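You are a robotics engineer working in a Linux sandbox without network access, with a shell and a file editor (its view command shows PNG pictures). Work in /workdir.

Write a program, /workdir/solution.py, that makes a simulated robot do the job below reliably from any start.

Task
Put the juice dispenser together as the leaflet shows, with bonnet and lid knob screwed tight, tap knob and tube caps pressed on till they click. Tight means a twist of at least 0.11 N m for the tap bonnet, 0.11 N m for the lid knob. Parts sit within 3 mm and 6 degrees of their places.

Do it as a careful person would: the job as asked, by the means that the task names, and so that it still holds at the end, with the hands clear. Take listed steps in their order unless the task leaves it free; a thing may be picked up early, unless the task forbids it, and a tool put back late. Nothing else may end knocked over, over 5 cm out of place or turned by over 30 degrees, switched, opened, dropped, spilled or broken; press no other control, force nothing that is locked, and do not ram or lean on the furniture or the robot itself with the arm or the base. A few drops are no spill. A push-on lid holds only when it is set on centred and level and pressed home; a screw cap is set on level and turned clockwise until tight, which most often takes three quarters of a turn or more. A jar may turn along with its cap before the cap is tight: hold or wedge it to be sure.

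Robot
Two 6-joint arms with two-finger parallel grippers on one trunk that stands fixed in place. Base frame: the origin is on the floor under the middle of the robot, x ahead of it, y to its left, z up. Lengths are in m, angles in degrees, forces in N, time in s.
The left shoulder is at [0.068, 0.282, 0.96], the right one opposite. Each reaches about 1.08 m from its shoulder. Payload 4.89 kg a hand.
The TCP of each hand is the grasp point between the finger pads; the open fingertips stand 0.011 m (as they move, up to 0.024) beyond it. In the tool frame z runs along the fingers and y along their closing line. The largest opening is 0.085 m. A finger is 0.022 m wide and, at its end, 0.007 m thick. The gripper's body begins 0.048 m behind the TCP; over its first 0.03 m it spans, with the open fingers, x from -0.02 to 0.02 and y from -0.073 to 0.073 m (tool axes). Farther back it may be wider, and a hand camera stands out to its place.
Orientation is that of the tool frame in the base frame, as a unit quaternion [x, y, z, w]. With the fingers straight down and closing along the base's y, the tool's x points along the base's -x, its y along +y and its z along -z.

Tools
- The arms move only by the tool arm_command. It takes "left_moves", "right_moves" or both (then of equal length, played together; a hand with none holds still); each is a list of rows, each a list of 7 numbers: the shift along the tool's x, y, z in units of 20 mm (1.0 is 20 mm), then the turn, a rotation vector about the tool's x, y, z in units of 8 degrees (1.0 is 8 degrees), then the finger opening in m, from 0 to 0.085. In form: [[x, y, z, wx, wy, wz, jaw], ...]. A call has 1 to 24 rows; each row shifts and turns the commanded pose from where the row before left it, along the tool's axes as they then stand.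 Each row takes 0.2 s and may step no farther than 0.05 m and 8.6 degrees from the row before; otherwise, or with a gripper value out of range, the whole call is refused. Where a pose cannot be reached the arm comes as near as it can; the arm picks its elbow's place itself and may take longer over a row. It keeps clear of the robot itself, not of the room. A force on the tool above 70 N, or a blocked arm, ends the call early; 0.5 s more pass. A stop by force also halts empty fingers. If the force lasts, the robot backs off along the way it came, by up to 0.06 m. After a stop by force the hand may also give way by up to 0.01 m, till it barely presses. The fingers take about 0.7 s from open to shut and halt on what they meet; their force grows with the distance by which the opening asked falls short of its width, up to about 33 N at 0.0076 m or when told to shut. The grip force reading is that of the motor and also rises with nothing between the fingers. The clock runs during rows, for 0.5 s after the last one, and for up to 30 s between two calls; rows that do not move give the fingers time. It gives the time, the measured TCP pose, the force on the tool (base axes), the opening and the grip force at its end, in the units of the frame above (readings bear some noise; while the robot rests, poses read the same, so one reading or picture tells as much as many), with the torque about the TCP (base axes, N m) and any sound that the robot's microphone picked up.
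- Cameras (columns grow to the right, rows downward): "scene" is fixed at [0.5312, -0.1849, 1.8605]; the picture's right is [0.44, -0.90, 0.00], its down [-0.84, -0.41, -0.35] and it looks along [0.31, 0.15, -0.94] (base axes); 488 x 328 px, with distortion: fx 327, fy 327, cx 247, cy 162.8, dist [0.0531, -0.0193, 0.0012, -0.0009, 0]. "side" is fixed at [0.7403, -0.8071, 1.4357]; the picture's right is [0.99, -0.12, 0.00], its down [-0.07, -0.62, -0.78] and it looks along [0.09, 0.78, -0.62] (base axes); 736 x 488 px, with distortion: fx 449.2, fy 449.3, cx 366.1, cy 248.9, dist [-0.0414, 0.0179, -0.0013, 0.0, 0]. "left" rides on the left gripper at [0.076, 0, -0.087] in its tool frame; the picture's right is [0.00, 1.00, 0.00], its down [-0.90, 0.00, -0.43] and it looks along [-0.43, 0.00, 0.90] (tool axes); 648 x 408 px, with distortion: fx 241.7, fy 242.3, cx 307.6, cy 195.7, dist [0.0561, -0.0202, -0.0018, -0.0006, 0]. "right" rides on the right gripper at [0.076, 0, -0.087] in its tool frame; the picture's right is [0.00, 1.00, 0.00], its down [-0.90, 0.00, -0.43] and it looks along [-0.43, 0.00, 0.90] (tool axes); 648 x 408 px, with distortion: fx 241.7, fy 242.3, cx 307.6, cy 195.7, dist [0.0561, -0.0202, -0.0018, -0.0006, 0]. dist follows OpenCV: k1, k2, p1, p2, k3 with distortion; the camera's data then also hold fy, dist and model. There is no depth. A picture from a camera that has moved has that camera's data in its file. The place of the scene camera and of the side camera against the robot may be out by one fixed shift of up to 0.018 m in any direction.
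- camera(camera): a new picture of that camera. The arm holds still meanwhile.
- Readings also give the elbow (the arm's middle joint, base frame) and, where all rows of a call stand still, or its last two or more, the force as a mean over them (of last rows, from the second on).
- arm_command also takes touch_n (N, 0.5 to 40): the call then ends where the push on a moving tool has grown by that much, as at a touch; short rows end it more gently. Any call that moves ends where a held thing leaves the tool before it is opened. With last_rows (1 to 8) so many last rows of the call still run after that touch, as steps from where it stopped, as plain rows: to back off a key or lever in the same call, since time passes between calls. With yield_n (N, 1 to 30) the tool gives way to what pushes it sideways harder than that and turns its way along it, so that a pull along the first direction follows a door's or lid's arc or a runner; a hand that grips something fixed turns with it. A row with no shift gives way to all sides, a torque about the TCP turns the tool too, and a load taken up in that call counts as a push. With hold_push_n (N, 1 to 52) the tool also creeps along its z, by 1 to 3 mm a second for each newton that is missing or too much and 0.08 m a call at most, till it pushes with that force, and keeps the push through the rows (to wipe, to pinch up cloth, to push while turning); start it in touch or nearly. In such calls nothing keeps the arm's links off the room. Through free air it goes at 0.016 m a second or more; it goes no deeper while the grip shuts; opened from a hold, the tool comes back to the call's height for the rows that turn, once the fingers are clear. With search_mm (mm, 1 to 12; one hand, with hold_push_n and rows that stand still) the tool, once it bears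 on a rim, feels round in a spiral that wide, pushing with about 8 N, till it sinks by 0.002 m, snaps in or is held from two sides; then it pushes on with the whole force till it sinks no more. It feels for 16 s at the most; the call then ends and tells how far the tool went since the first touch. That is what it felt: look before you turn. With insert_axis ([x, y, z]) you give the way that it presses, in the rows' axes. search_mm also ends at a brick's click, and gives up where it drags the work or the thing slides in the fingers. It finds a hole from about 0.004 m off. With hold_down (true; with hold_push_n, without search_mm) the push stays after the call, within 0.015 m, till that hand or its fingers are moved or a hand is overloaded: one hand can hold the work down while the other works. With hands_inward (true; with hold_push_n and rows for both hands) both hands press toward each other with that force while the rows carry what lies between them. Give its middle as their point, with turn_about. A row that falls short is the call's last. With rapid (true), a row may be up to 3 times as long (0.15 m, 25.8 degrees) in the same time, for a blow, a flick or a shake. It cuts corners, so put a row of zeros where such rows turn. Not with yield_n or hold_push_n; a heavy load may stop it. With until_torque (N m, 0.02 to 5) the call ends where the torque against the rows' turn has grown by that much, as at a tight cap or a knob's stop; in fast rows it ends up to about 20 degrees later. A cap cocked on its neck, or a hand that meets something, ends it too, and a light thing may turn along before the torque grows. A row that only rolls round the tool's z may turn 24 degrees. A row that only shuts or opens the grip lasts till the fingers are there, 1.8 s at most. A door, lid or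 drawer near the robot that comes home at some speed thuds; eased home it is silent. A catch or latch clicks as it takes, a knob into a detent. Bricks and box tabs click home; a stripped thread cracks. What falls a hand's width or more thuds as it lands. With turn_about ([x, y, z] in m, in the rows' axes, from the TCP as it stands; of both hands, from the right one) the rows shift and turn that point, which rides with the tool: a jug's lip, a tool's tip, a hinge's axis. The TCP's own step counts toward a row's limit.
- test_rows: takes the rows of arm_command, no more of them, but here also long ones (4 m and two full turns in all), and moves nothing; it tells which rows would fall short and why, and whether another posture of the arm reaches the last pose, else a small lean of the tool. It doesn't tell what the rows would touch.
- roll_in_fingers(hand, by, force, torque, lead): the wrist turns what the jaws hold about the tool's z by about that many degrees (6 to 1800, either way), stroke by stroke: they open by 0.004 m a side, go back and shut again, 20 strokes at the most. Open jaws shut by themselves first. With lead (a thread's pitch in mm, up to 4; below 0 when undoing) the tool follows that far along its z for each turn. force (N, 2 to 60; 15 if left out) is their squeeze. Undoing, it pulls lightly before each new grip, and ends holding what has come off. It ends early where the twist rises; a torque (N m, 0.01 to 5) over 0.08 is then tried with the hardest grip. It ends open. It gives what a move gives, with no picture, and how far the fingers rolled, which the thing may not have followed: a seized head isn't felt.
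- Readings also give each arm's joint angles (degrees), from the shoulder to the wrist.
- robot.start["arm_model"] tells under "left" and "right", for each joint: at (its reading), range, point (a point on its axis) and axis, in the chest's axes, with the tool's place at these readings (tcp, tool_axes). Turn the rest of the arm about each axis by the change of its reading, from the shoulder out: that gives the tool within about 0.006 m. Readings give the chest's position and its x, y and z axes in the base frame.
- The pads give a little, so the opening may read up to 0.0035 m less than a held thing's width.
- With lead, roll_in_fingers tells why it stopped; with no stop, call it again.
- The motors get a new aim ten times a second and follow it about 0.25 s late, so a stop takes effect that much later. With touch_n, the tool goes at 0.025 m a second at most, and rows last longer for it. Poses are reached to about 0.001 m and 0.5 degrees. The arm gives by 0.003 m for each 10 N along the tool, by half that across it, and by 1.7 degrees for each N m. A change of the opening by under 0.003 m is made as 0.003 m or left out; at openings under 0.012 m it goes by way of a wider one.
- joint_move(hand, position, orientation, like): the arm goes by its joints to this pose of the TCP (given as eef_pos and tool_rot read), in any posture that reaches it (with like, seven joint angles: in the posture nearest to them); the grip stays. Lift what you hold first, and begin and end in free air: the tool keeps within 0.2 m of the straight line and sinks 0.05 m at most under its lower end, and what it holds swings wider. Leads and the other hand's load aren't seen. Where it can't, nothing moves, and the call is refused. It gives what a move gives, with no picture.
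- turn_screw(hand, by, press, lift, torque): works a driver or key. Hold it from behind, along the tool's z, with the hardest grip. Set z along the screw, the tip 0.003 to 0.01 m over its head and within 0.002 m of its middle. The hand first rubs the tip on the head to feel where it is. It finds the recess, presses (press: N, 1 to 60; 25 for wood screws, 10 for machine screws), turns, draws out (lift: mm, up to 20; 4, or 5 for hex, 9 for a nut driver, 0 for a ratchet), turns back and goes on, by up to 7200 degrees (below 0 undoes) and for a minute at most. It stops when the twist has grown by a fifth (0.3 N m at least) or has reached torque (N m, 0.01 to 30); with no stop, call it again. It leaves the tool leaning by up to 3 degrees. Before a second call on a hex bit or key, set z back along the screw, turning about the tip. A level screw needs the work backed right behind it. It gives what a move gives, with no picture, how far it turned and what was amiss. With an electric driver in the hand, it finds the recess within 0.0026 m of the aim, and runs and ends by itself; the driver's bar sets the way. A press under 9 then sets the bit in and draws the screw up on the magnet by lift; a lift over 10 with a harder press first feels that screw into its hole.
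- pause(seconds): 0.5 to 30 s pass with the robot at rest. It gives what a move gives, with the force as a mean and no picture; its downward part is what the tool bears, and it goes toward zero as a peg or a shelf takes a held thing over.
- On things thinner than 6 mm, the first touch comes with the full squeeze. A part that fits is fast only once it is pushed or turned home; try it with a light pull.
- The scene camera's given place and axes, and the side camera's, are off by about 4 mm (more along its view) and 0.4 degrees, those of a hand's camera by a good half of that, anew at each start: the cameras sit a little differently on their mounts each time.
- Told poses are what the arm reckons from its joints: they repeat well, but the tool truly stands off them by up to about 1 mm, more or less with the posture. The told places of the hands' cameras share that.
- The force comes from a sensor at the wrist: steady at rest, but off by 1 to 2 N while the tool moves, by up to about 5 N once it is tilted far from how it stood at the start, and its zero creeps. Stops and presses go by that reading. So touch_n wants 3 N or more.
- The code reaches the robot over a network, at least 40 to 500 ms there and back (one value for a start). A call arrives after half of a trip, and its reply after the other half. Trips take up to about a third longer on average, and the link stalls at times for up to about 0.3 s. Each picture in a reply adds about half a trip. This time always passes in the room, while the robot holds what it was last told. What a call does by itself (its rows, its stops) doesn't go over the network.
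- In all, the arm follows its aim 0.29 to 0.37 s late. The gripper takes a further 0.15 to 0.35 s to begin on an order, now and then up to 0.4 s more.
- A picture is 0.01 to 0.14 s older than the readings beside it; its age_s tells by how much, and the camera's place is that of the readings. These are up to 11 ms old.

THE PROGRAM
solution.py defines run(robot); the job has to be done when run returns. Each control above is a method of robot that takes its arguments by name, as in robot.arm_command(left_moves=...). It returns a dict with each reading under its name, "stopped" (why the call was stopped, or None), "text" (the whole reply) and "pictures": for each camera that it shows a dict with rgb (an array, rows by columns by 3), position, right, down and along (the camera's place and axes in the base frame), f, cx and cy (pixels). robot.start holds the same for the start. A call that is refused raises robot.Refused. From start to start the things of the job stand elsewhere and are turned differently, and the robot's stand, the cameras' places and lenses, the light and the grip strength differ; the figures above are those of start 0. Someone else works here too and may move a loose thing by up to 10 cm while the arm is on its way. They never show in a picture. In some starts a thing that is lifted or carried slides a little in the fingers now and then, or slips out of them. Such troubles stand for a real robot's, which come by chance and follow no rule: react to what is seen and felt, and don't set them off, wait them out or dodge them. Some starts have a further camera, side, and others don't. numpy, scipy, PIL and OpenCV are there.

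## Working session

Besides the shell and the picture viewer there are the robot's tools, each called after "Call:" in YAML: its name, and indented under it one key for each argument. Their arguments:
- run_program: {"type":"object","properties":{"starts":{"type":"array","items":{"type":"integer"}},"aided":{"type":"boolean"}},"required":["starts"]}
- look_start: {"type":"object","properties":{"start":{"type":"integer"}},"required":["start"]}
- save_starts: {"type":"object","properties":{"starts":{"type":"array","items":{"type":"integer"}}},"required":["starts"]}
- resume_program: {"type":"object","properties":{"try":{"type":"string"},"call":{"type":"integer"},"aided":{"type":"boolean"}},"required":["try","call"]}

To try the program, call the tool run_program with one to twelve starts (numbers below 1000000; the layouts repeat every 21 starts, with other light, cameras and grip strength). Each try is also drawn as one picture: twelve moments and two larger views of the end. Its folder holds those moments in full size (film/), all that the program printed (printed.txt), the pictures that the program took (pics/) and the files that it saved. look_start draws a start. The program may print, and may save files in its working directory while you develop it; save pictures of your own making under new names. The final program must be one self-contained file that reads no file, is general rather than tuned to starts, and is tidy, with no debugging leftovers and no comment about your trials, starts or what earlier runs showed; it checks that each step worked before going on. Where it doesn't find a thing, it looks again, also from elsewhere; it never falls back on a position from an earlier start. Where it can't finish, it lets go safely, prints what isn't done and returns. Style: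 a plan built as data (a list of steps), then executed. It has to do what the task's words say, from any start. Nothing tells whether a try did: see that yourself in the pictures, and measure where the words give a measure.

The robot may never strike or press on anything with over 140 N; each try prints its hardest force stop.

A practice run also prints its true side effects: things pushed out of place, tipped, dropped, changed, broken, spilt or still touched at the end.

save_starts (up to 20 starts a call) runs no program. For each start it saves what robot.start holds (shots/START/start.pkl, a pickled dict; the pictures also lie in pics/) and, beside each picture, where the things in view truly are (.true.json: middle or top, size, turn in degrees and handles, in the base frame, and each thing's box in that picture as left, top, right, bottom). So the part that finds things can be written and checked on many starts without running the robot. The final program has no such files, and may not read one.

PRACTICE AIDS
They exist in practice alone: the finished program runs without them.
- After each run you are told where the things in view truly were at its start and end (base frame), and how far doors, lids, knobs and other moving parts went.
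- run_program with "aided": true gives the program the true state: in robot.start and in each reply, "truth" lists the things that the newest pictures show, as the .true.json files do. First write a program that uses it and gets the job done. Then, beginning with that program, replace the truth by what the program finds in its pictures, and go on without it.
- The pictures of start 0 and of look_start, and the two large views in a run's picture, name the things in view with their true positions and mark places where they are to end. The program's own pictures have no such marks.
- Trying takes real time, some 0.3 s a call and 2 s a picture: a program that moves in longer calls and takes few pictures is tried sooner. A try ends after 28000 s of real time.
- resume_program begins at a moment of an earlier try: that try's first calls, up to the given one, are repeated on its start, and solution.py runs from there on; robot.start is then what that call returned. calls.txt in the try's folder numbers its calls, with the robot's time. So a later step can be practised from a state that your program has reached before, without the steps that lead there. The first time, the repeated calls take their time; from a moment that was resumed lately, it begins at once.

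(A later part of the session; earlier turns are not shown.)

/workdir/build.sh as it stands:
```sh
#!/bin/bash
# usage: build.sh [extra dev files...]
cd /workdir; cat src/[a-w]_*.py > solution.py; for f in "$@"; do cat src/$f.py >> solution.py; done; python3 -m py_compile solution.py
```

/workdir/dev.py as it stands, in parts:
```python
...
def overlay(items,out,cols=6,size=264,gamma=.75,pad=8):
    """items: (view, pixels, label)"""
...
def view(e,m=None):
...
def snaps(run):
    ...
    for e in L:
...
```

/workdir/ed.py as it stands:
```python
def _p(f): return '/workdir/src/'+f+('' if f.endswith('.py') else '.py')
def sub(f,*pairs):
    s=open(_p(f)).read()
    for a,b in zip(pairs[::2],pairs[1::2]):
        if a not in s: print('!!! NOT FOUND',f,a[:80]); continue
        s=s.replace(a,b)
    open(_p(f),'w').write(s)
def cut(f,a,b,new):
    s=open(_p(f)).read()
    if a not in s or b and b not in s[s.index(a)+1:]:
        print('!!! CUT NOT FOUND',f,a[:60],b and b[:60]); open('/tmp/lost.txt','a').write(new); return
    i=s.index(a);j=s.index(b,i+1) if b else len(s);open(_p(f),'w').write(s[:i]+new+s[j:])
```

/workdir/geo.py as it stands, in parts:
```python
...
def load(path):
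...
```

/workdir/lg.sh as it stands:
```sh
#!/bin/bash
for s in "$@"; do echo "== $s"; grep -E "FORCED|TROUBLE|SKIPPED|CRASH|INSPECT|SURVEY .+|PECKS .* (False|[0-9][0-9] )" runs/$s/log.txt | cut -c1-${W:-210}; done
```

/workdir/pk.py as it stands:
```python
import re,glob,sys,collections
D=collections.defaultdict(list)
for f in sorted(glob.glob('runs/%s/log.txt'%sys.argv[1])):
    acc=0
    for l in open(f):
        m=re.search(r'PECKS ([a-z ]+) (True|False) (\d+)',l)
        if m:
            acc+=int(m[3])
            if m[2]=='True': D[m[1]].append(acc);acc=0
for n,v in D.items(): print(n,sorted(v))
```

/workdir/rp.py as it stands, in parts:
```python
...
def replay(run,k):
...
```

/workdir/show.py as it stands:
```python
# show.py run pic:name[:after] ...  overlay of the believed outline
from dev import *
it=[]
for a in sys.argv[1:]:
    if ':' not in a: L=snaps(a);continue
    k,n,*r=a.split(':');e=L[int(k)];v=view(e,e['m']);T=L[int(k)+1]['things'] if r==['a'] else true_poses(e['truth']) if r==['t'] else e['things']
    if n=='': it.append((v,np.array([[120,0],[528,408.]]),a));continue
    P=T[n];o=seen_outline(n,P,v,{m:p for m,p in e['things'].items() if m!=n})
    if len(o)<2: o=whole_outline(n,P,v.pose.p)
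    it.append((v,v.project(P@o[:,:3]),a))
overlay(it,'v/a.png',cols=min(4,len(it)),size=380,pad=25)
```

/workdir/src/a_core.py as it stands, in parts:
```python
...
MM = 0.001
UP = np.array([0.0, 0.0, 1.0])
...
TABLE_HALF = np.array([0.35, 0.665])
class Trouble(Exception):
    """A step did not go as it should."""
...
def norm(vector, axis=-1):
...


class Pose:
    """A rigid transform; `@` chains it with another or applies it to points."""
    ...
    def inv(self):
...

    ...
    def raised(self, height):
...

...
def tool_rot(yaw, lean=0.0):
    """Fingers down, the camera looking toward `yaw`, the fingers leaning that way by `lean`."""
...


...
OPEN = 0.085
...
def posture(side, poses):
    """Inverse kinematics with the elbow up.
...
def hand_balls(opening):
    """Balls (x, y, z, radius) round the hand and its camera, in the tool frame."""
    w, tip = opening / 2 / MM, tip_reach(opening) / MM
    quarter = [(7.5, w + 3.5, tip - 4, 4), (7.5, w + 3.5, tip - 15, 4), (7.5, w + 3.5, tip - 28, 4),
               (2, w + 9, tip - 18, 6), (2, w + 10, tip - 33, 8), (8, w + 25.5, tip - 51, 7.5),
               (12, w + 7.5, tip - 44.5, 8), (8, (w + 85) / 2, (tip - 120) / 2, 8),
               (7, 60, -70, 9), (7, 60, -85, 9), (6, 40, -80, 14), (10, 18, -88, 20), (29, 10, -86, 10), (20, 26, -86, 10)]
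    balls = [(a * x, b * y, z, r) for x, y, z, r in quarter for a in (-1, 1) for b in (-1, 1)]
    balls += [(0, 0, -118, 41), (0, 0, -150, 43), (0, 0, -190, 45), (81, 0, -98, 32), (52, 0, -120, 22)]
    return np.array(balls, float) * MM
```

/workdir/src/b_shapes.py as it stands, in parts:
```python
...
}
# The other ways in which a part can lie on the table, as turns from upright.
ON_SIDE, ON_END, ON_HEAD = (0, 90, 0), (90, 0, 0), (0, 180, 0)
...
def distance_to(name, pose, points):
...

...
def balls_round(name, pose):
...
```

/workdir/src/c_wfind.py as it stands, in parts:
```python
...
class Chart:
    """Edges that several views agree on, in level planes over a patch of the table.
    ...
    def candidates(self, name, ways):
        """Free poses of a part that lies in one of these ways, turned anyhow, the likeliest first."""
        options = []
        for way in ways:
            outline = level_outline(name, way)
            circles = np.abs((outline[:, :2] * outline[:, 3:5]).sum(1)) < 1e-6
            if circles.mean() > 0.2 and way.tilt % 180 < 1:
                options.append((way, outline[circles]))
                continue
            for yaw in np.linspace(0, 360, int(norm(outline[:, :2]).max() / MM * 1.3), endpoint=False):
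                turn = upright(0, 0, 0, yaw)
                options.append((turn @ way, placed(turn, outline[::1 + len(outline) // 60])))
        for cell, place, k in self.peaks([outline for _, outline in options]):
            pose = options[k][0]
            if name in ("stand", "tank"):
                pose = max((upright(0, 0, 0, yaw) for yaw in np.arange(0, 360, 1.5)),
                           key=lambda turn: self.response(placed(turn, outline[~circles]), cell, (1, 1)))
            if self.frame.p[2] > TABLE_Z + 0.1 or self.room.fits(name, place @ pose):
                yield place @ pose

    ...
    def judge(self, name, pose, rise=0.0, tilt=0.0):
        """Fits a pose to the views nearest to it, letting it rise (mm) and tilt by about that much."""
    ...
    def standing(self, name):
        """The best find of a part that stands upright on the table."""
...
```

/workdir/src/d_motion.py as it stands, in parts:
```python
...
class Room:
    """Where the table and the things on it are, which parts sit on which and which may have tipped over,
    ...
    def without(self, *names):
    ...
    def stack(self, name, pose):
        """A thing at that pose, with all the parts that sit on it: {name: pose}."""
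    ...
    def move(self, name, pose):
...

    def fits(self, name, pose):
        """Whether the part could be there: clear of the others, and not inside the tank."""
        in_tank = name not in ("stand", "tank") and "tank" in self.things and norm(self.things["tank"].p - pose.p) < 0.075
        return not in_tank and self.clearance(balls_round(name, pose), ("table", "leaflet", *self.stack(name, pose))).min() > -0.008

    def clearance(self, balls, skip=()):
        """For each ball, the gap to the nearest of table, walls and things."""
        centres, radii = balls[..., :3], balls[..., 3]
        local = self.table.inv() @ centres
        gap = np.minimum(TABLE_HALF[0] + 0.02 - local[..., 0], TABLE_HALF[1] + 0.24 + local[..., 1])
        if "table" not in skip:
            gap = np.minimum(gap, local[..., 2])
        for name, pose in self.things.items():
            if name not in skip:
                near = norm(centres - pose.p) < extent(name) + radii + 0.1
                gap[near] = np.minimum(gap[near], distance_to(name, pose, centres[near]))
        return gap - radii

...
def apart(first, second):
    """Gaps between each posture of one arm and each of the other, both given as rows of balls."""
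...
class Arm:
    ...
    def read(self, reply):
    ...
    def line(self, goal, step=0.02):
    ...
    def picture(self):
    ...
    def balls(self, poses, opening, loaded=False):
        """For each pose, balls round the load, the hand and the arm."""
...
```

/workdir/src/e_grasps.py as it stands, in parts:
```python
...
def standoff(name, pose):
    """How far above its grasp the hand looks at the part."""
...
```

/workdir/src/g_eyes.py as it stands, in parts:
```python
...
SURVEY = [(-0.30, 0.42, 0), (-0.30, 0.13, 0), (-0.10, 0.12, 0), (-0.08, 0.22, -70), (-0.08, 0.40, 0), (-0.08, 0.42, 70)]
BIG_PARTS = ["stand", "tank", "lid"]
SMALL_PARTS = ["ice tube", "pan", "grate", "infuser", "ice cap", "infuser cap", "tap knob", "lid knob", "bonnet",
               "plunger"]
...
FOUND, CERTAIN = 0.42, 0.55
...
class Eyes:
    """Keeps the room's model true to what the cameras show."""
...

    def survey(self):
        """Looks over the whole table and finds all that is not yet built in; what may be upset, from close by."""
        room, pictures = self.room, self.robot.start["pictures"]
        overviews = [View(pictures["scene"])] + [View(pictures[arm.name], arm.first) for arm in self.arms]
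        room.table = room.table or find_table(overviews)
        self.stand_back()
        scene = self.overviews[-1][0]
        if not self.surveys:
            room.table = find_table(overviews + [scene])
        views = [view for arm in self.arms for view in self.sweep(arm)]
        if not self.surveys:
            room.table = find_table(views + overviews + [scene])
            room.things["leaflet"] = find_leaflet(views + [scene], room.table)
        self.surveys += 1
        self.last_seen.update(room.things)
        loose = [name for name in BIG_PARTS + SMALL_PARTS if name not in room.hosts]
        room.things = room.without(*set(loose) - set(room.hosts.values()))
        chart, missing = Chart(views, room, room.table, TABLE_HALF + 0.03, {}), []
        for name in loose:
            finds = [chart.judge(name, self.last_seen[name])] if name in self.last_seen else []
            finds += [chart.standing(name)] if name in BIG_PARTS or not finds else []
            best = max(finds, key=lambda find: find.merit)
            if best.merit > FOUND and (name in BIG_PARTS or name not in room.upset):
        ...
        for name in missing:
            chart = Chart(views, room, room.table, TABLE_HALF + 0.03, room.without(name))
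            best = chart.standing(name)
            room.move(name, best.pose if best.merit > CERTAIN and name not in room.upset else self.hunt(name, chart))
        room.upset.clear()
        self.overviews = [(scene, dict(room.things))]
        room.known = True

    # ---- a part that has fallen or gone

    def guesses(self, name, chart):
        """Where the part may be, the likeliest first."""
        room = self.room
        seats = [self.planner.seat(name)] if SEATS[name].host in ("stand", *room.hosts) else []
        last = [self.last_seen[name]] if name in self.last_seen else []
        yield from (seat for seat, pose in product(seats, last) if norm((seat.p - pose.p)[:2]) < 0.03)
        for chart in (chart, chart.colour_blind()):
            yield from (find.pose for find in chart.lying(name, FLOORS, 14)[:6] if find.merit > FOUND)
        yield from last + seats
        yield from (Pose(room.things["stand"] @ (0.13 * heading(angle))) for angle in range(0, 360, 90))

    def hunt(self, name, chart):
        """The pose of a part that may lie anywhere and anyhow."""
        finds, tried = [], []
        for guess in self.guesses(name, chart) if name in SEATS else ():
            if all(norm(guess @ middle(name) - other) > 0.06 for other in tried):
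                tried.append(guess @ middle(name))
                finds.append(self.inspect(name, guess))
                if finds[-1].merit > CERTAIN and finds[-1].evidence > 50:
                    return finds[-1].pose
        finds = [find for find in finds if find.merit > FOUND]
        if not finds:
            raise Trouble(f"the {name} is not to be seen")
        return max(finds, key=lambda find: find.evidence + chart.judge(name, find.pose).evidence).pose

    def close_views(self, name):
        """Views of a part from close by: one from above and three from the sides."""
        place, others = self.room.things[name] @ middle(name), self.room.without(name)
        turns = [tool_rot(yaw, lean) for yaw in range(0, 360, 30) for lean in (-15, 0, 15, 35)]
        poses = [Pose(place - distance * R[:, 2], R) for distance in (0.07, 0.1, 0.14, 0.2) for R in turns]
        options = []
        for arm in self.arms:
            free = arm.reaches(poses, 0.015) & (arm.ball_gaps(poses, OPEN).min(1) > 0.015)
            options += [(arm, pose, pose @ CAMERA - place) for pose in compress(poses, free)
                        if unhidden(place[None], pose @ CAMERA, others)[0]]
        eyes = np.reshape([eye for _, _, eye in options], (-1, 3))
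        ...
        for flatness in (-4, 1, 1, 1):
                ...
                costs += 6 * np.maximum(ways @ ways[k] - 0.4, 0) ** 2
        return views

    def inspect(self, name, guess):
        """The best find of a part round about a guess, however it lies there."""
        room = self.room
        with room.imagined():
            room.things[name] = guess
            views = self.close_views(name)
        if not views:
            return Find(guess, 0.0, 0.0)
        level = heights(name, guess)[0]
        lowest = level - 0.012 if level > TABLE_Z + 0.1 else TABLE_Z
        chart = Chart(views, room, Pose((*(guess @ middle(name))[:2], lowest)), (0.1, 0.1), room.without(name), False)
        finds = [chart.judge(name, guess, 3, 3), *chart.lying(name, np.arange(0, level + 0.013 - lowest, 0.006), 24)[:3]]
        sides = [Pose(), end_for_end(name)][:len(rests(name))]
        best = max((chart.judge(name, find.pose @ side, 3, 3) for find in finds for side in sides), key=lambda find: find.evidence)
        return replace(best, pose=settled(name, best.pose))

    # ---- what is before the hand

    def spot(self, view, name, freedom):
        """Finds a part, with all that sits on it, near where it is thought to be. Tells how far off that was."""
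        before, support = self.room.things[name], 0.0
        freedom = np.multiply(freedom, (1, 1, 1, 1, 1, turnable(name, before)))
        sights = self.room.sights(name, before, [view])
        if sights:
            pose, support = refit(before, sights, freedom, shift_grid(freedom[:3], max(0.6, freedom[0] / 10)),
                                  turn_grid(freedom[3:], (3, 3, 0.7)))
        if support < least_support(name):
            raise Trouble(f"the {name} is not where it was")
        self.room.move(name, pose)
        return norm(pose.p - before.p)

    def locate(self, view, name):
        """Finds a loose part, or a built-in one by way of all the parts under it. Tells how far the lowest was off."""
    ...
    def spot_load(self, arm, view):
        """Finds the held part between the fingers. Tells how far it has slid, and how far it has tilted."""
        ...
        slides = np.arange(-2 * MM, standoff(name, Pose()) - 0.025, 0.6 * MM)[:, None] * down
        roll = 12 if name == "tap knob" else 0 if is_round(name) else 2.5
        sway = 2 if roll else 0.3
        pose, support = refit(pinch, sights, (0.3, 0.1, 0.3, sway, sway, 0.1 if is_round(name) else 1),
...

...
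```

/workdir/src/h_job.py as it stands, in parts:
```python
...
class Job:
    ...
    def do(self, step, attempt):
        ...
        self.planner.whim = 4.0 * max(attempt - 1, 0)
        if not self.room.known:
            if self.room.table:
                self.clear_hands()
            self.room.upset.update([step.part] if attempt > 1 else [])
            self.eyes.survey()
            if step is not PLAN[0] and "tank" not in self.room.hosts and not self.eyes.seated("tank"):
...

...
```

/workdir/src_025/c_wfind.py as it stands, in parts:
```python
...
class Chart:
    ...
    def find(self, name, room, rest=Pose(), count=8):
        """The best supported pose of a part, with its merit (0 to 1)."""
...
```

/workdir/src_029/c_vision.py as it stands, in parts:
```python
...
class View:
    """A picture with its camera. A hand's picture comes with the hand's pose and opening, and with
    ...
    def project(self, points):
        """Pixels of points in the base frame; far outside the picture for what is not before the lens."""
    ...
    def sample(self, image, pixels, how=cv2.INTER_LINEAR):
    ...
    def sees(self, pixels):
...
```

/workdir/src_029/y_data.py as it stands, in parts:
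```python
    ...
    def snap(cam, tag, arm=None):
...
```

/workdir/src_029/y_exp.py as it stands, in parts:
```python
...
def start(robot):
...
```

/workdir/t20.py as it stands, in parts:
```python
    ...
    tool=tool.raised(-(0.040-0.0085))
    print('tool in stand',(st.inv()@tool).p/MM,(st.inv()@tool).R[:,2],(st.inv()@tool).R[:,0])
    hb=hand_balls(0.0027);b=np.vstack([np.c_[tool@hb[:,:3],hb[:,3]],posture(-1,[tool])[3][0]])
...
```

```bash
cd /workdir && cat > t21.py <<'E'
from rp import *
for k in (128,146,164):
    job,e=replay('030_start120',k);a=job.arms[e['cam']=='right'];T=job.room.things
    tool=a.pose.raised(-standoff('ice cap',T['ice cap']));st=T['stand']
    print(e['cam'],e['width'],'tool in stand',((st.inv()@tool).p/MM).round(),(st.inv()@tool).R[:,2].round(2),(st.inv()@tool).R[:,0].round(2))
    b=a.balls([tool],e['width'])[0];hb=hand_balls(e['width'])
    for n,P in T.items():
        if n=='ice cap':continue
        g=distance_to(n,P,b[:,:3])-b[:,3]
        if g.min()<.03: print('  ',n,[((hb[j]/MM).round().tolist() if j<len(hb) else int(j-len(hb)),round(float(g[j]/MM),1)) for j in np.argsort(g)[:4]])
E
OMP_NUM_THREADS=1 python3 t21.py; grep -n "lid knob" runs/030_start119/log.txt | tail -16 | grep -v watch | cut -c1-150; grep -A12 "PECKS lid knob False" runs/030_start119/log.txt | grep "spot" | head -9 | cut -c1-150
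```

```text
left 0.0625 tool in stand [   1. -116.   26.] [-0.01  0.18 -0.98] [ 0.02 -0.98 -0.18]
   stand [([-29.0, -10.0, -86.0, 10.0], 11.6), ([-29.0, 10.0, -86.0, 10.0], 11.9), ([0.0, 0.0, -118.0, 41.0], 16.7), ([-8.0, -35.0, 15.0, 4.0], 16.8)]
   tank [([-29.0, -10.0, -86.0, 10.0], 18.1), ([-29.0, 10.0, -86.0, 10.0], 18.4), ([0.0, 0.0, -118.0, 41.0], 20.9), ([0.0, 0.0, -150.0, 43.0], 24.5)]
left 0.0625 tool in stand [   1. -115.   26.] [ 0.01  0.17 -0.98] [-0.08 -0.98 -0.17]
   stand [([-29.0, 10.0, -86.0, 10.0], 10.2), ([-29.0, -10.0, -86.0, 10.0], 12.3), ([-8.0, 35.0, 15.0, 4.0], 14.3), ([0.0, 0.0, -118.0, 41.0], 16.0)]
   tank [([-29.0, 10.0, -86.0, 10.0], 16.7), ([-29.0, -10.0, -86.0, 10.0], 18.7), ([0.0, 0.0, -118.0, 41.0], 20.2), ([0.0, 0.0, -150.0, 43.0], 23.7)]
left 0.0632 tool in stand [   1. -115.   26.] [ 0.02  0.17 -0.98] [-0.13 -0.98 -0.17]
   stand [([-29.0, 10.0, -86.0, 10.0], 9.2), ([-8.0, 35.0, 14.0, 4.0], 12.0), ([-29.0, -10.0, -86.0, 10.0], 12.5), ([0.0, 0.0, -118.0, 41.0], 15.6)]
   tank [([-29.0, 10.0, -86.0, 10.0], 15.7), ([-29.0, -10.0, -86.0, 10.0], 18.9), ([0.0, 0.0, -118.0, 41.0], 19.6), ([0.0, 0.0, -150.0, 43.0], 23.2)]
334:[1063 p215 2312]   picked lid knob right lean 10 cost 5 goal [0.726 0.14  1.005] 0
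335:[1066 p216 2319]     load lid knob 0.68 slide -0.2 turn 0.1 err [ 0.6 -0.6  0.1] tilt 0.7/1
339:[1099 p216 2367]   PECKS lid knob False 10 2.2! 2.2! 2.5! 2.3! 2.5! 2.3! 2.3! 2.3! 2.4! 2.3!
340:[1101 p217 2368]     load lid knob 0.45 slide -0.1 turn 0.0 err [ 0.7 -0.4 -1.3] tilt 0.1/6
344:[1134 p217 2417]   PECKS lid knob False 10 2.3! 2.6! 2.6! 1.8! 2.6! 2.3! 2.5! 2.3! 1.4! 2.5!
345:[1136 p218 2418]     load lid knob 0.42 slide -0.1 turn 0.0 err [ 0.9 -0.9 -0.8] tilt 0.4/6
349:[1159 p218 2452]   PECKS lid knob True 7 2.6! 2.5! 2.6! 2.3! 2.4! 2.7! -0.2 3.2!
352:[1163 p219 2457]     spot lid knob 0.72 moved 2.7 err [ 1.2  1.6 -2.2] tilt 5.7/0
353:[1163 p219 2457]     seat lid knob True [ 0.7 -0.2  1.3] tilt 5.7 proud 2.8
354:[1163 p219 2457] DONE place the lid knob true off [0. 0. 3.] yaw 0 tilt 0
357:[1168 p220 2468]     spot lid knob 0.81 moved 1.6 err [-0.1 -0.  -0.6] tilt 0.9/0
358:[1168 p220 2468]     seat lid knob True [ 0.1 -0.   2.9] tilt 0.9 proud 3.2
384:[1227 p221 2607]     spot lid knob 0.79 moved 0.2 err [ 0.7 -0.6 -0.3] tilt 0.8/0
385:[1227 p221 2607]     seat lid knob True [0.2 0.1 0.2] tilt 0.8 proud 0.4
386:[1227 p221 2607] DONE screw the lid knob true off [ 0.  0. -0.] yaw 0 tilt 0
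403:[1244 p223 2644] END lid knob true off [ 0.  0. -0.] yaw 0 tilt 0
[1101 p217 2368]     spot stand 0.73 moved 0.1 err [-0.7  1.7 -0. ] yaw 0.5 tilt 0.0/0
[1101 p217 2368]     spot tank 0.68 moved 0.3 err [-0.7  0.6  0.4] yaw 0.4 tilt 0.0/0
[1101 p217 2368]     spot lid 0.66 moved 0.2 err [-0.2 -0.  -0.1] tilt 0.0/0
[1136 p218 2418]     spot stand 0.73 moved 0.2 err [-0.6  1.9 -0. ] yaw 0.5 tilt 0.0/0
[1136 p218 2418]     spot tank 0.68 moved 0.3 err [-0.6  0.8  0.4] yaw 0.3 tilt 0.0/0
[1136 p218 2418]     spot lid 0.67 moved 0.3 err [-0.2  0.3 -0.1] tilt 0.0/0
[1163 p219 2457]     spot stand 0.75 moved 0.4 err [-0.7  2.2 -0. ] yaw 0.5 tilt 0.0/0
[1163 p219 2457]     spot tank 0.78 moved 0.3 err [-0.7  1.   0.4] yaw 0.1 tilt 0.0/0
[1163 p219 2457]     spot lid knob 0.72 moved 2.7 err [ 1.2  1.6 -2.2] tilt 5.7/0
```

```bash
cd /workdir && OMP_NUM_THREADS=1 python3 show.py 030_start120 128: 146: 128:stand "128:ice cap"; grep -A8 "^\[610 " runs/030_start120/log.txt | tail -7 | cut -c1-170; sed -n 611,622p runs/030_start120/calls.txt
```

```text
[618 p128 1552] TROUBLE in take the fingers met something at the ice cap support 0.91 ([0.822, 0.238, 0.747], 0)
[620 p129 1557]     watch UNKNOWN 6 ['stand 0.96', 'ice cap 0.98']
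[658 p141 1626]     standing ice cap 0.85 err [ 0.5 -0.6  0.2] tilt 0.0/0
[658 p141 1626]     lying ice cap: m0.85 e85 err [ 0.5 -0.5  0.4] tilt 0.9/0 | m0.62 e78 err [ 0.4 -0.2  1.2] tilt 177.7/0 | m0.63 e55 err [-0.5  1.3  7.2] tilt 1.6/0
[676 p145 1712]     lying ice cap: m0.86 e103 err [ 0.  -0.2  0.8] tilt 0.3/0 | m0.55 e74 err [0.1 0.1 0.7] tilt 177.0/0 | m0.37 e14 err [0.1 0.2 4.6] tilt 2.2/0
[676 p145 1712]   INSPECT ice cap at [0.822 0.237 0.74 ]: m0.86 e104 err [ 0.  -0.2  0.2] tilt 0.0/0
[676 p145 1712] SURVEY 
611 1528.3 s arm_command
612 1534.3 s arm_command
613 1535.8 s arm_command
614 1545.7 s arm_command
615 1547.2 s pause
616 1547.8 s camera
617 1549.5 s arm_command
618 1551.5 s arm_command
619 1557.3 s arm_command
620 1558.0 s camera
621 1560.1 s arm_command
622 1562.8 s arm_command
```

View /workdir/v/a.png

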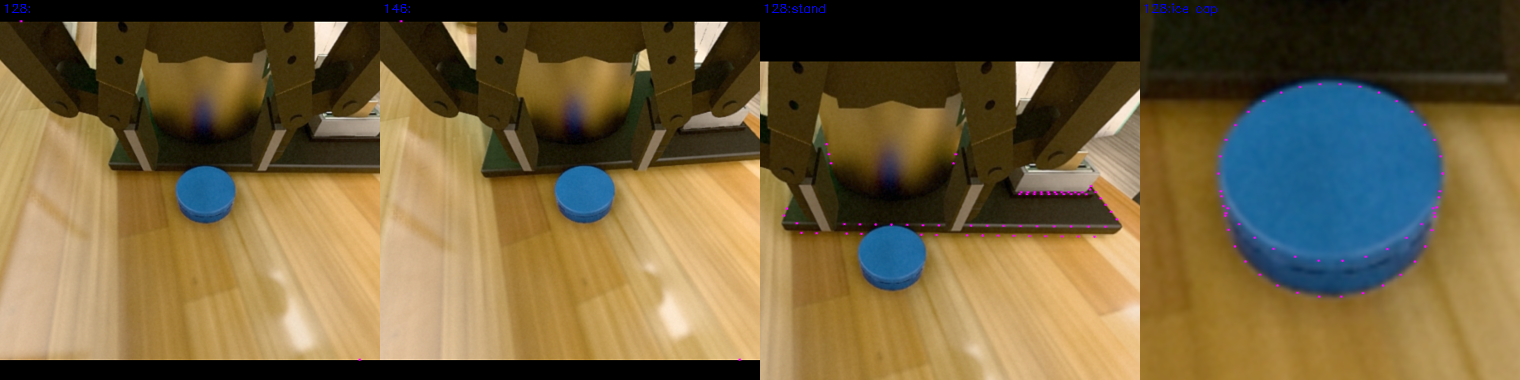

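```bash
cd /workdir && cat > t25.py <<'E'
from dev import *
from scipy.spatial.transform import Rotation
it=[]
def ring(v,tool,w):
    hb=hand_balls(w);out=[]
    for b in hb:
        c=tool@b[:3];d=(c-v.pose.p)/norm(c-v.pose.p);u=np.cross(d,UP);u/=norm(u);w_=np.cross(d,u)
        if b[3]>.0095: out+=[c+b[3]*(np.cos(a)*u+np.sin(a)*w_) for a in np.linspace(0,6.28,int(b[3]*900))]
    return v.project(np.array(out))
cand=[]
for run in ('030_start120','030_start122','030_start123'):
  L=snaps(run)
  for k,e in enumerate(L):
    if e and e['cam']!='scene':
        o=Pose(*e['arms'][e['cam']=='left']);cam=np.array(e['pic']['position']);c=o@(0,0,-.1);d=c-cam
        if d@e['pic']['along']/norm(d)>.55: cand.append((norm(d)+abs(d@o.R[:,0]),run,k,e,o))
for c in sorted(cand,key=lambda c:c[0])[:2]: v=view(c[3],c[3]['m']);it.append((v,ring(v,c[4],.085),str(c[1:3])))
S=[]
for k in range(21):
    s=pickle.load(open(f'shots/{k}/start.pkl','rb'))
    if 'side' in s['pictures']:
        v=View(s['pictures']['side'])
        for a in('left','right'):
            t=Pose(s[a+'_eef_pos'],Rotation.from_quat(s[a+'_tool_rot']).as_matrix())
            if v.sees(v.project(t@np.array([[0,0,-.2]])))[0]: S.append((norm(t.p-v.pose.p)+abs((t.p-v.pose.p)[0]),v,t))
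for _,v,t in sorted(S,key=lambda s:s[0])[:3-len(it)]: it.append((v,ring(v,t,.085),''))
overlay(it,'v/a.png',cols=3,size=500,pad=25,gamma=.55)
E
OMP_NUM_THREADS=1 python3 t25.py
```

```text
(no output)
```

View /workdir/v/a.png

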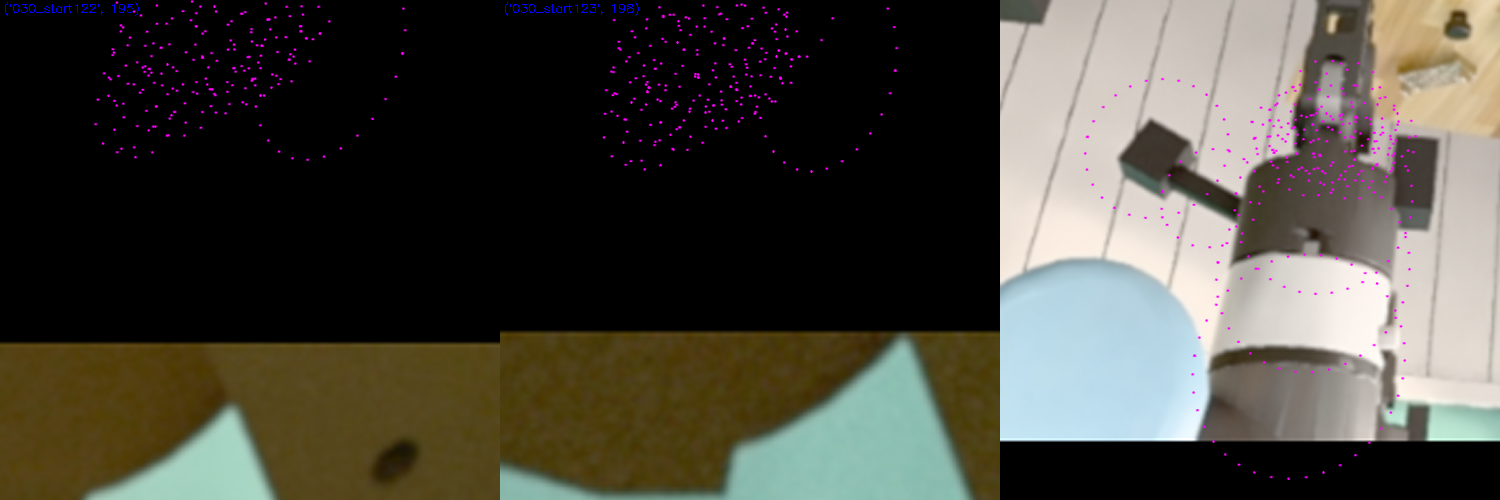

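```bash
cd /workdir && sed -i "s/for run in ('030_start120','030_start122','030_start123')/for run in ()/; s/\[:3-len(it)\]/[1:5]/; s/cols=3,size=500/cols=4,size=380/" t25.py && OMP_NUM_THREADS=1 python3 t25.py
```

```text
(no output)
```

View /workdir/v/a.png

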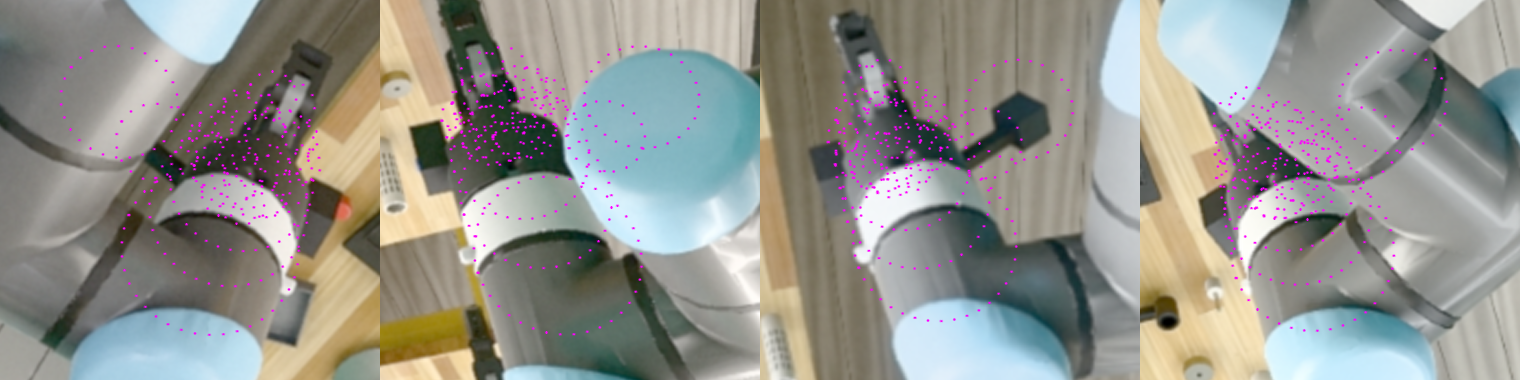

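```bash
cd /workdir && cat > src/y_hand.py <<'E'
def run(robot):
    job = Job(robot); L, R = job.arms; out = []
    R.line(Pose((0.6, -0.10, 1.05), tool_rot(0)))
    L.line(Pose((0.6, 0.25, 1.15), tool_rot(-90, 0)))
    L.line(Pose((0.6, 0.08, 1.15), tool_rot(-90, 50)))
    for yaw in (0, 45, 90):
        R.line(Pose((0.6, -0.10, 1.05), tool_rot(yaw)))
        out.append((L.picture(), R.pose.p, R.pose.R))
    pickle.dump(out, open("hand.pkl", "wb"))
E
./build.sh x_dev y_hand && cat > t21.py <<'E'
from rp import *
job,e=replay('030_start120',128);L,R=job.arms
for yaw in(0,45,90): print(apart(L.balls([Pose((0.6, 0.08, 1.15), tool_rot(-90, 50))],OPEN),R.balls([Pose((0.6,-.1,1.05),tool_rot(yaw))],OPEN)))
print(posture(1,[Pose((0.6, 0.08, 1.15), tool_rot(-90, 50))])[:3])
E
python3 t21.py
```

```text
[[0.1824]]
[[0.1824]]
[[0.1824]]
(array([0.2559]), array([40.0492]), array([-86.6167]))
```

Call:
run_program:
  starts: [0]
  aided: true

```text
start 0: the program ran to its end; ended at 17 s after 12 calls; force stops 0; side effects: none; picture: runs/031_start0/film.png
truly, at the start (base frame, m): juice dispenser stand middle [0.852, -0.007, 0.803], turned -89.0 degrees; drip pan middle [0.733, -0.386, 0.75], turned 119.0 degrees; drip grate middle [0.941, -0.382, 0.756], turned -4.0 degrees; juice tank middle [0.83, 0.199, 0.807], turned 85.0 degrees; tap plunger middle [0.706, -0.208, 0.769], turned 74.0 degrees; ice tube middle [1.006, 0.322, 0.796], turned 8.0 degrees; fruit infuser middle [0.862, 0.47, 0.796], turned 44.0 degrees; tank lid middle [0.922, -0.235, 0.759], turned -65.0 degrees; tap bonnet middle [0.665, 0.24, 0.748], turned 170.0 degrees; tap knob middle [0.664, 0.038, 0.753], turned 99.0 degrees; ice tube cap middle [0.717, 0.328, 0.747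], turned -77.0 degrees; fruit infuser cap middle [0.643, 0.301, 0.747], turned -76.0 degrees; lid knob middle [0.854, -0.417, 0.754], turned 80.0 degrees
truly, at the end (base frame, m): juice dispenser stand middle [0.852, -0.007, 0.803], turned -89.0 degrees; drip pan middle [0.733, -0.386, 0.75], turned 119.0 degrees; drip grate middle [0.941, -0.382, 0.756], turned -4.0 degrees; juice tank middle [0.83, 0.199, 0.807], turned 85.0 degrees; tap plunger middle [0.706, -0.208, 0.769], turned 74.0 degrees; ice tube middle [1.006, 0.322, 0.796], turned 8.0 degrees; fruit infuser middle [0.862, 0.47, 0.796], turned 44.0 degrees; tank lid middle [0.922, -0.235, 0.759], turned -65.0 degrees; tap bonnet middle [0.665, 0.24, 0.748], turned 170.0 degrees; tap knob middle [0.664, 0.038, 0.753], turned 99.0 degrees; ice tube cap middle [0.717, 0.328, 0.747], turned -77.0 degrees; fruit infuser cap middle [0.643, 0.301, 0.747], turned -76.0 degrees; lid knob middle [0.854, -0.417, 0.754], turned 80.0 degrees
```

```bash
cd /workdir && cat > t26.py <<'E'
from dev import *
H=pickle.load(open('runs/031_start0/hand.pkl','rb'));ims=[]
for k,(axis,plane) in ((0,(0,15)),(2,(1,-56))):
    v=View(H[k][0]);T=Pose(*H[k][1:]);s=2.2
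    a,z=np.meshgrid(np.arange(-130,130,1/s),np.arange(-260,30,1/s))
    P=np.stack([a,0*a+plane,z] if axis==0 else [0*a+plane,a,z],-1)*MM
    im=(255*(np.clip(v.sample(v.rgb,v.project(T@P)),0,255)/255)**.55).astype(np.uint8).copy()
    for b in hand_balls(.085)/MM:
        if b[3]>9.5: cv2.circle(im,(int((b[axis]+130)*s),int((b[2]+260)*s)),int(b[3]*s),(255,0,255),1)
    for x in range(-120,121,20):
        cv2.putText(im,str(x),(int((x+130)*s)-10,10),0,.35,(255,0,0))
        for zz in range(-240,21,20): cv2.circle(im,(int((x+130)*s),int((zz+260)*s)),1,(255,255,0),-1);cv2.putText(im,str(zz),(0,int((zz+260)*s)),0,.35,(255,0,0))
    ims.append(im)
Image.fromarray(np.hstack(ims)).save('v/a.png')
E
python3 t26.py
```

```text
(no output)
```

View /workdir/v/a.png

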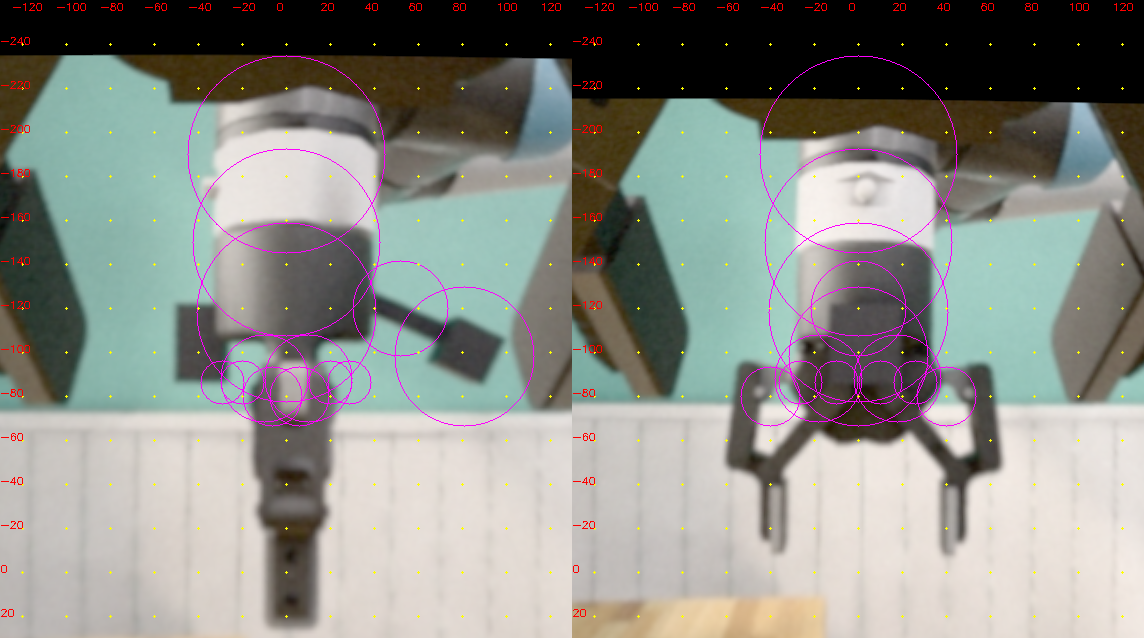

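```bash
cd /workdir && python3 - <<'E'
from ed import *
sub('a_core',', (29, 10, -86, 10), (20, 26, -86, 10)]',', (27, 8, -92, 11)]',
'''    balls += [(0, 0, -118, 41)''','''    balls += [(-49, y, z, 7) for y, z in [*product((-11, 11), (-89, -102, -115)), (0, -89)]]
    balls += [(0, 0, -118, 41)''','round the hand and its camera, in','round the hand, the block on its back and its camera, in')
E
OMP_NUM_THREADS=1 python3 show.py 030_start119 "216:lid knob:a" "217:lid knob:a" "218:lid knob:a" 217:lid:a
```

```text
(no output)
```

View /workdir/v/a.png

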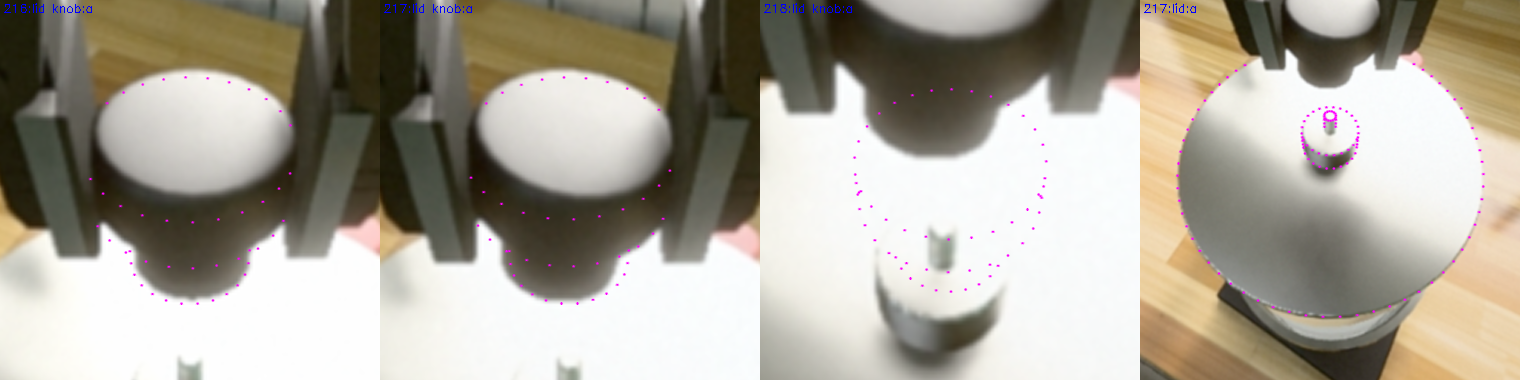

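```bash
cd /workdir && python3 - <<'E'
from ed import *
sub('g_eyes','roll = 12 if name == "tap knob" else','roll = 12 if name in ("tap knob", "lid knob") else')
E
cat > t27.py <<'E'
from rp import *
import types
out=[]
for d in sorted(glob.glob('runs/0[23][07-9]_*/snap.pkl')):
    raw=pickle.load(open(d,'rb'))
    for e in raw:
        if e.get('load')!='lid knob' or e['cam']=='scene': continue
        e['pic']['rgb']=cv2.imdecode(e['pic']['rgb'],1);v=view(e,Pose(*e['mount']));T=Pose(*e['tool'])
        a=types.SimpleNamespace(load='lid knob',pose=T,in_hand=T.inv()@Pose(*e['things']['lid knob']));E=Eyes(None,Room(None),None,None)
        t=[t for t in e['truth'] if t['name']=='lid knob'][0]
        try: E.spot_load(a,v)
        except Trouble: out.append('X');continue
        out.append('%.1f/%d'%((T@a.in_hand).tilt,t['tilt']))
print(' '.join(out))
E
OMP_NUM_THREADS=1 python3 t27.py
```

```text
0.8/0 1.1/0 1.4/0 1.3/0 1.0/0 0.6/0 0.8/0 1.1/0 0.4/0 0.6/0 1.3/0 0.4/0 1.1/0 0.8/1 0.5/0 1.1/0 0.8/0 1.3/0 0.9/0 1.4/0 0.4/0 0.4/0 1.3/0 3.0/5 0.6/0 1.0/0 1.1/0 0.5/0 0.7/0 1.3/0 1.5/0 1.6/0 1.3/0 0.4/0 0.2/0 0.8/0 1.0/0 0.9/0 0.7/0 0.4/0 1.0/0 1.5/0 0.5/0 0.6/0 0.5/0 0.8/0 1.4/0 1.5/0 1.9/1 0.6/0 0.8/1 0.5/0 0.2/0 0.3/0 0.6/1 8.8/6 8.4/6 0.7/0 0.8/0 1.1/0 1.8/0 1.2/1 0.9/0 95.6/96 67.4/70 0.3/0 0.2/1
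```

```bash
cd /workdir && cat > slips.py <<'E'
import re,glob,sys
n=0
for f in sorted(glob.glob('runs/%s/log.txt'%sys.argv[1])):
    L=open(f).read().split('\n');n+=1;o=[]
    for k,l in enumerate(L):
        m=re.search(r'the ([a-z ]+) (slipped out|slid in)',l)
        if m and not any('FORCED' in x for x in L[max(k-4,0):k]): o.append('%s %s%s'%(m[1],m[2][:7],l[l.rfind(','):]))
    if o: print(f[5:-8],'; '.join(o))
print(n)
E
python3 slips.py "0[23][05-9]_*"
```

```text
025_start63 tank slid in9
025_start65 tank slid in2
025_start79 plunger slid in7
027_start102 ice cap slipped, 0)
027_start106 ice tube slipped, 90)
027_start95 lid slipped, 0)
027_start98 bonnet slipped, 0); pan slipped, 0); pan slipped, 0); ice tube slid in, 0)
029_start109 pan slipped, 0); pan slipped, 0); infuser slipped, 90)
029_start111 ice tube slipped, 90)
029_start113 lid slipped, 0); lid slipped, 0)
029_start114 plunger slipped, 90); plunger slid in, 0); ice tube slipped, 0)
029_start115 ice tube slid in, 0)
030_start122 plunger slid in, 0)
030_start132 pan slipped, 12); lid knob slipped, 96)
51
```

```bash
cd /workdir && python3 - <<'E'
from ed import *
sub('g_eyes','sway = 2 if roll else 0.3','sway = 2 if roll and name != "lid knob" else 0.3',
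'''    def survey(self):
        """Looks over the whole table and finds all that is not yet built in; what may be upset, from close by."""
        room, pictures''','''    def look_round(self):
        """Views of the whole table. The first time, table and leaflet are found in them."""
        room, pictures''','name in ("stand", "tank")','name in BODY','BIG_PARTS = ["stand", "tank", "lid"]','BIG_PARTS = [*BODY, "lid"]')
cut('g_eyes','        self.last_seen.update(room.things)','    # ---- a part that has fallen','''        return views

    def survey(self, wanted):
        """Finds all that is not yet built in; what is doubtful or may be upset, from close by.

        A part that is hidden and not yet wanted is looked for again in its turn.
        """
        room, views = self.room, self.look_round()
        self.last_seen.update(room.things)
        loose = [name for name in BIG_PARTS + SMALL_PARTS if name not in room.hosts]
        room.things = room.without(*set(loose) - set(room.hosts.values()))
        chart, missing, hidden = Chart(views, room, room.table, TABLE_HALF + 0.03, {}), [], set()
        for name in loose:
            finds = [chart.judge(name, self.last_seen[name])] if name in self.last_seen else []
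            enough = FOUND if finds or name in BODY else CERTAIN
            finds += [chart.standing(name)] if name in BIG_PARTS or not finds else []
            best = max(finds, key=lambda find: find.merit)
            if best.merit > enough and (name in BODY or name not in room.upset):
                room.move(name, best.pose)
            else:
                missing.append(name)
        for name in missing:
            chart = Chart(views, room, room.table, TABLE_HALF + 0.03, room.without(name))
            best = chart.standing(name)
            pose = best.pose if best.merit > CERTAIN and name not in room.upset else self.hunt(name, chart)
            if not pose:
                if name in (wanted, *BODY) or name not in self.last_seen:
                    raise Trouble(f"the {name} is not to be seen")
                hidden.add(name)
            room.move(name, pose or self.last_seen[name])
        self.overviews = [(self.overviews[-1][0], dict(room.things))]
        room.upset, room.known = hidden, True

''')
sub('g_eyes','''        """The pose of a part that may lie anywhere and anyhow."""''','''        """The pose of a part that may lie anywhere and anyhow. None if it is not to be seen."""''',
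'''        if not finds:
            raise Trouble(f"the {name} is not to be seen")
        return max(finds, key=lambda find: find.evidence + chart.judge(name, find.pose).evidence).pose''',
'''        return max(finds, key=lambda find: find.evidence + chart.judge(name, find.pose).evidence).pose if finds else None''',
'''        yield from last + seats
''','''        yield from last + seats + [chart.standing(name).pose]
''')
sub('b_shapes','# The other ways in which','BODY = ("stand", "tank")\n# The other ways in which')
sub('c_wfind','name in ("stand", "tank")','name in BODY')
cut('d_motion','    def fits(','    def clearance(','''    def fits(self, name, pose):
        """Whether the part could be there: clear of the others, and not inside one that is hollow."""
        skip = ("table", "leaflet", *self.stack(name, pose))
        inside = any(norm(other.p - pose.p) < (0.075 if part == "tank" else 0.012) for part, other in self.without(*skip).items())
        return not inside and self.clearance(balls_round(name, pose), skip).min() > -0.008

''')
sub('h_job','        if not self.room.known:\n','        if not self.room.known or step.part in self.room.upset:\n','self.eyes.survey()','self.eyes.survey(step.part)')
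E
grep -n '"stand", "tank"' src/[a-h]*.py; W=190 ./lg.sh 030_start118 030_start121 030_start132 | grep -v SURVEY; python3 pk.py "030_*"
```

```text
src/b_shapes.py:104:BODY = ("stand", "tank")
== 030_start118
[197 p43 370] FORCED plunger 7 14
[198 p43 375] TROUBLE in send the plunger slipped out of the fingers support 0.50 ([0.808, -0.108, 0.75], 90)
[257 p60 515]   INSPECT plunger at [ 0.818 -0.082  0.749]: m0.66 e104 err [ 0.3 -0.5 -0.1] tilt 90.0/90
[295 p67 626]   INSPECT plunger at [ 0.767 -0.044  0.74 ]: m0.73 e135 err [ 0.5 -0.2 -0.4] tilt 0.0/0
[528 p93 1057] FORCED ice tube 8 18
[529 p93 1063] TROUBLE in send the ice tube slipped out of the fingers support 0.86 ([0.868, 0.273, 0.766], 97)
[588 p110 1214]   INSPECT ice tube at [0.856 0.22  0.77 ]: m0.75 e134 err [-0.2  0.6 -0.1] tilt 96.9/97
[628 p117 1332]   INSPECT ice tube at [ 0.72  -0.079  0.74 ]: m0.71 e160 err [ 0.6 -0.2  0. ] tilt 0.0/0
[665 p125 1401] FORCED infuser 8 15
[666 p125 1406] TROUBLE in send the infuser slipped out of the fingers support 0.75 ([0.738, 0.328, 0.756], 90)
[725 p142 1562]   INSPECT infuser at [0.745 0.385 0.754]: m0.71 e139 err [ 0.4  0.7 -0.2] tilt 90.0/90
[763 p149 1671]   INSPECT infuser at [ 0.714 -0.063  0.74 ]: m0.74 e170 err [ 0.5  0.6 -0. ] tilt 0.0/0
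== 030_start121
[163 p40 306] FORCED plunger 6 12
[164 p40 311] TROUBLE in send the plunger slipped out of the fingers support 0.53 ([0.729, -0.263, 0.75], 90)
[224 p57 466]   INSPECT plunger at [ 0.734 -0.29   0.751]: m0.58 e79 err [-0.8 -0.1 -0.1] tilt 90.0/90
[261 p64 583]   INSPECT plunger at [ 0.697 -0.301  0.75 ]: m0.69 e114 err [-0.6  1.7 -0.1] tilt 90.0/90
[298 p71 700]   INSPECT plunger at [0.717 0.117 0.74 ]: m0.76 e143 err [-0.3 -0.3 -0.4] tilt 0.0/0
[551 p107 1216] FORCED ice cap 1 14
[552 p107 1221] TROUBLE in send the ice cap slipped out of the fingers support 0.74 ([0.728, 0.024, 0.747], 0)
[611 p124 1375]   INSPECT ice cap at [0.727 0.023 0.74 ]: m0.91 e128 err [-0.4 -0.2  0.2] tilt 0.0/0
[729 p143 1575] FORCED lid 11 21
[730 p143 1581] TROUBLE in send the lid slipped out of the fingers support 0.70 ([0.691, -0.277, 0.761], 2)
== 030_start132
[87 p22 181] TROUBLE in send the pan slipped out of the fingers support 0.84 ([0.655, -0.181, 0.76], 12)
[147 p39 324]   INSPECT pan at [ 0.656 -0.179  0.748]: m0.75 e223 err [ 0.7  0.6 -0.7] yaw 0.1 tilt 11.2/12
[232 p57 493] FORCED plunger 7 14
[233 p57 498] TROUBLE in send the plunger slipped out of the fingers support 0.60 ([0.871, 0.184, 0.769], 0)
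[292 p74 643]   INSPECT plunger at [0.872 0.184 0.74 ]: m0.79 e152 err [ 0.4  0.  -0.4] tilt 0.0/0
[474 p97 1016] FORCED ice tube 2 14
[475 p97 1020] TROUBLE in send the ice tube slipped out of the fingers support 0.80 ([0.944, -0.173, 0.796], 0)
[533 p114 1165]   INSPECT ice tube at [ 0.945 -0.172  0.74 ]: m0.78 e182 err [0.3 0.4 0. ] tilt 0.0/0
[590 p125 1283] FORCED infuser 10 20
[591 p125 1289] TROUBLE in send the infuser slipped out of the fingers support 0.76 ([0.745, 0.022, 0.796], 0)
[650 p142 1433]   INSPECT infuser at [0.746 0.023 0.74 ]: m0.82 e201 err [0.6 0.1 0. ] tilt 0.0/0
[822 p173 1766] TROUBLE in send the lid knob slipped out of the fingers support 0.73 ([0.637, -0.185, 0.757], 96)
[897 p190 1952]   INSPECT lid knob at [ 0.624 -0.183  0.759]: m0.70 e114 err [0.7 0.4 0.9] tilt 96.0/96
[934 p197 2076]   INSPECT lid knob at [0.703 0.106 0.751]: m0.80 e164 err [0.1 0.7 0.2] tilt 72.0/71
[969 p204 2190]   INSPECT lid knob at [0.716 0.105 0.74 ]: m0.83 e130 err [0.  0.  0.5] tilt 0.0/0
pan [1, 1, 1, 1, 1, 1, 4]
grate [1, 1, 1, 1, 1, 1, 1]
tank [1, 1, 1, 1, 1, 1, 5]
plunger [1, 1, 1, 1, 1, 1, 1]
bonnet [1, 1, 1, 1, 1, 1, 1]
tap knob [1, 1, 1, 1, 1, 1, 1]
ice tube [1, 1, 1, 1, 1, 1, 2]
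infuser [1, 1, 1, 1, 1, 1, 2]
ice cap [1, 1, 1, 1, 1, 2]
infuser cap [1, 1, 1, 2, 2, 2, 8]
lid [1, 1, 1, 1, 1]
lid knob [1, 1, 1, 3, 27]
```

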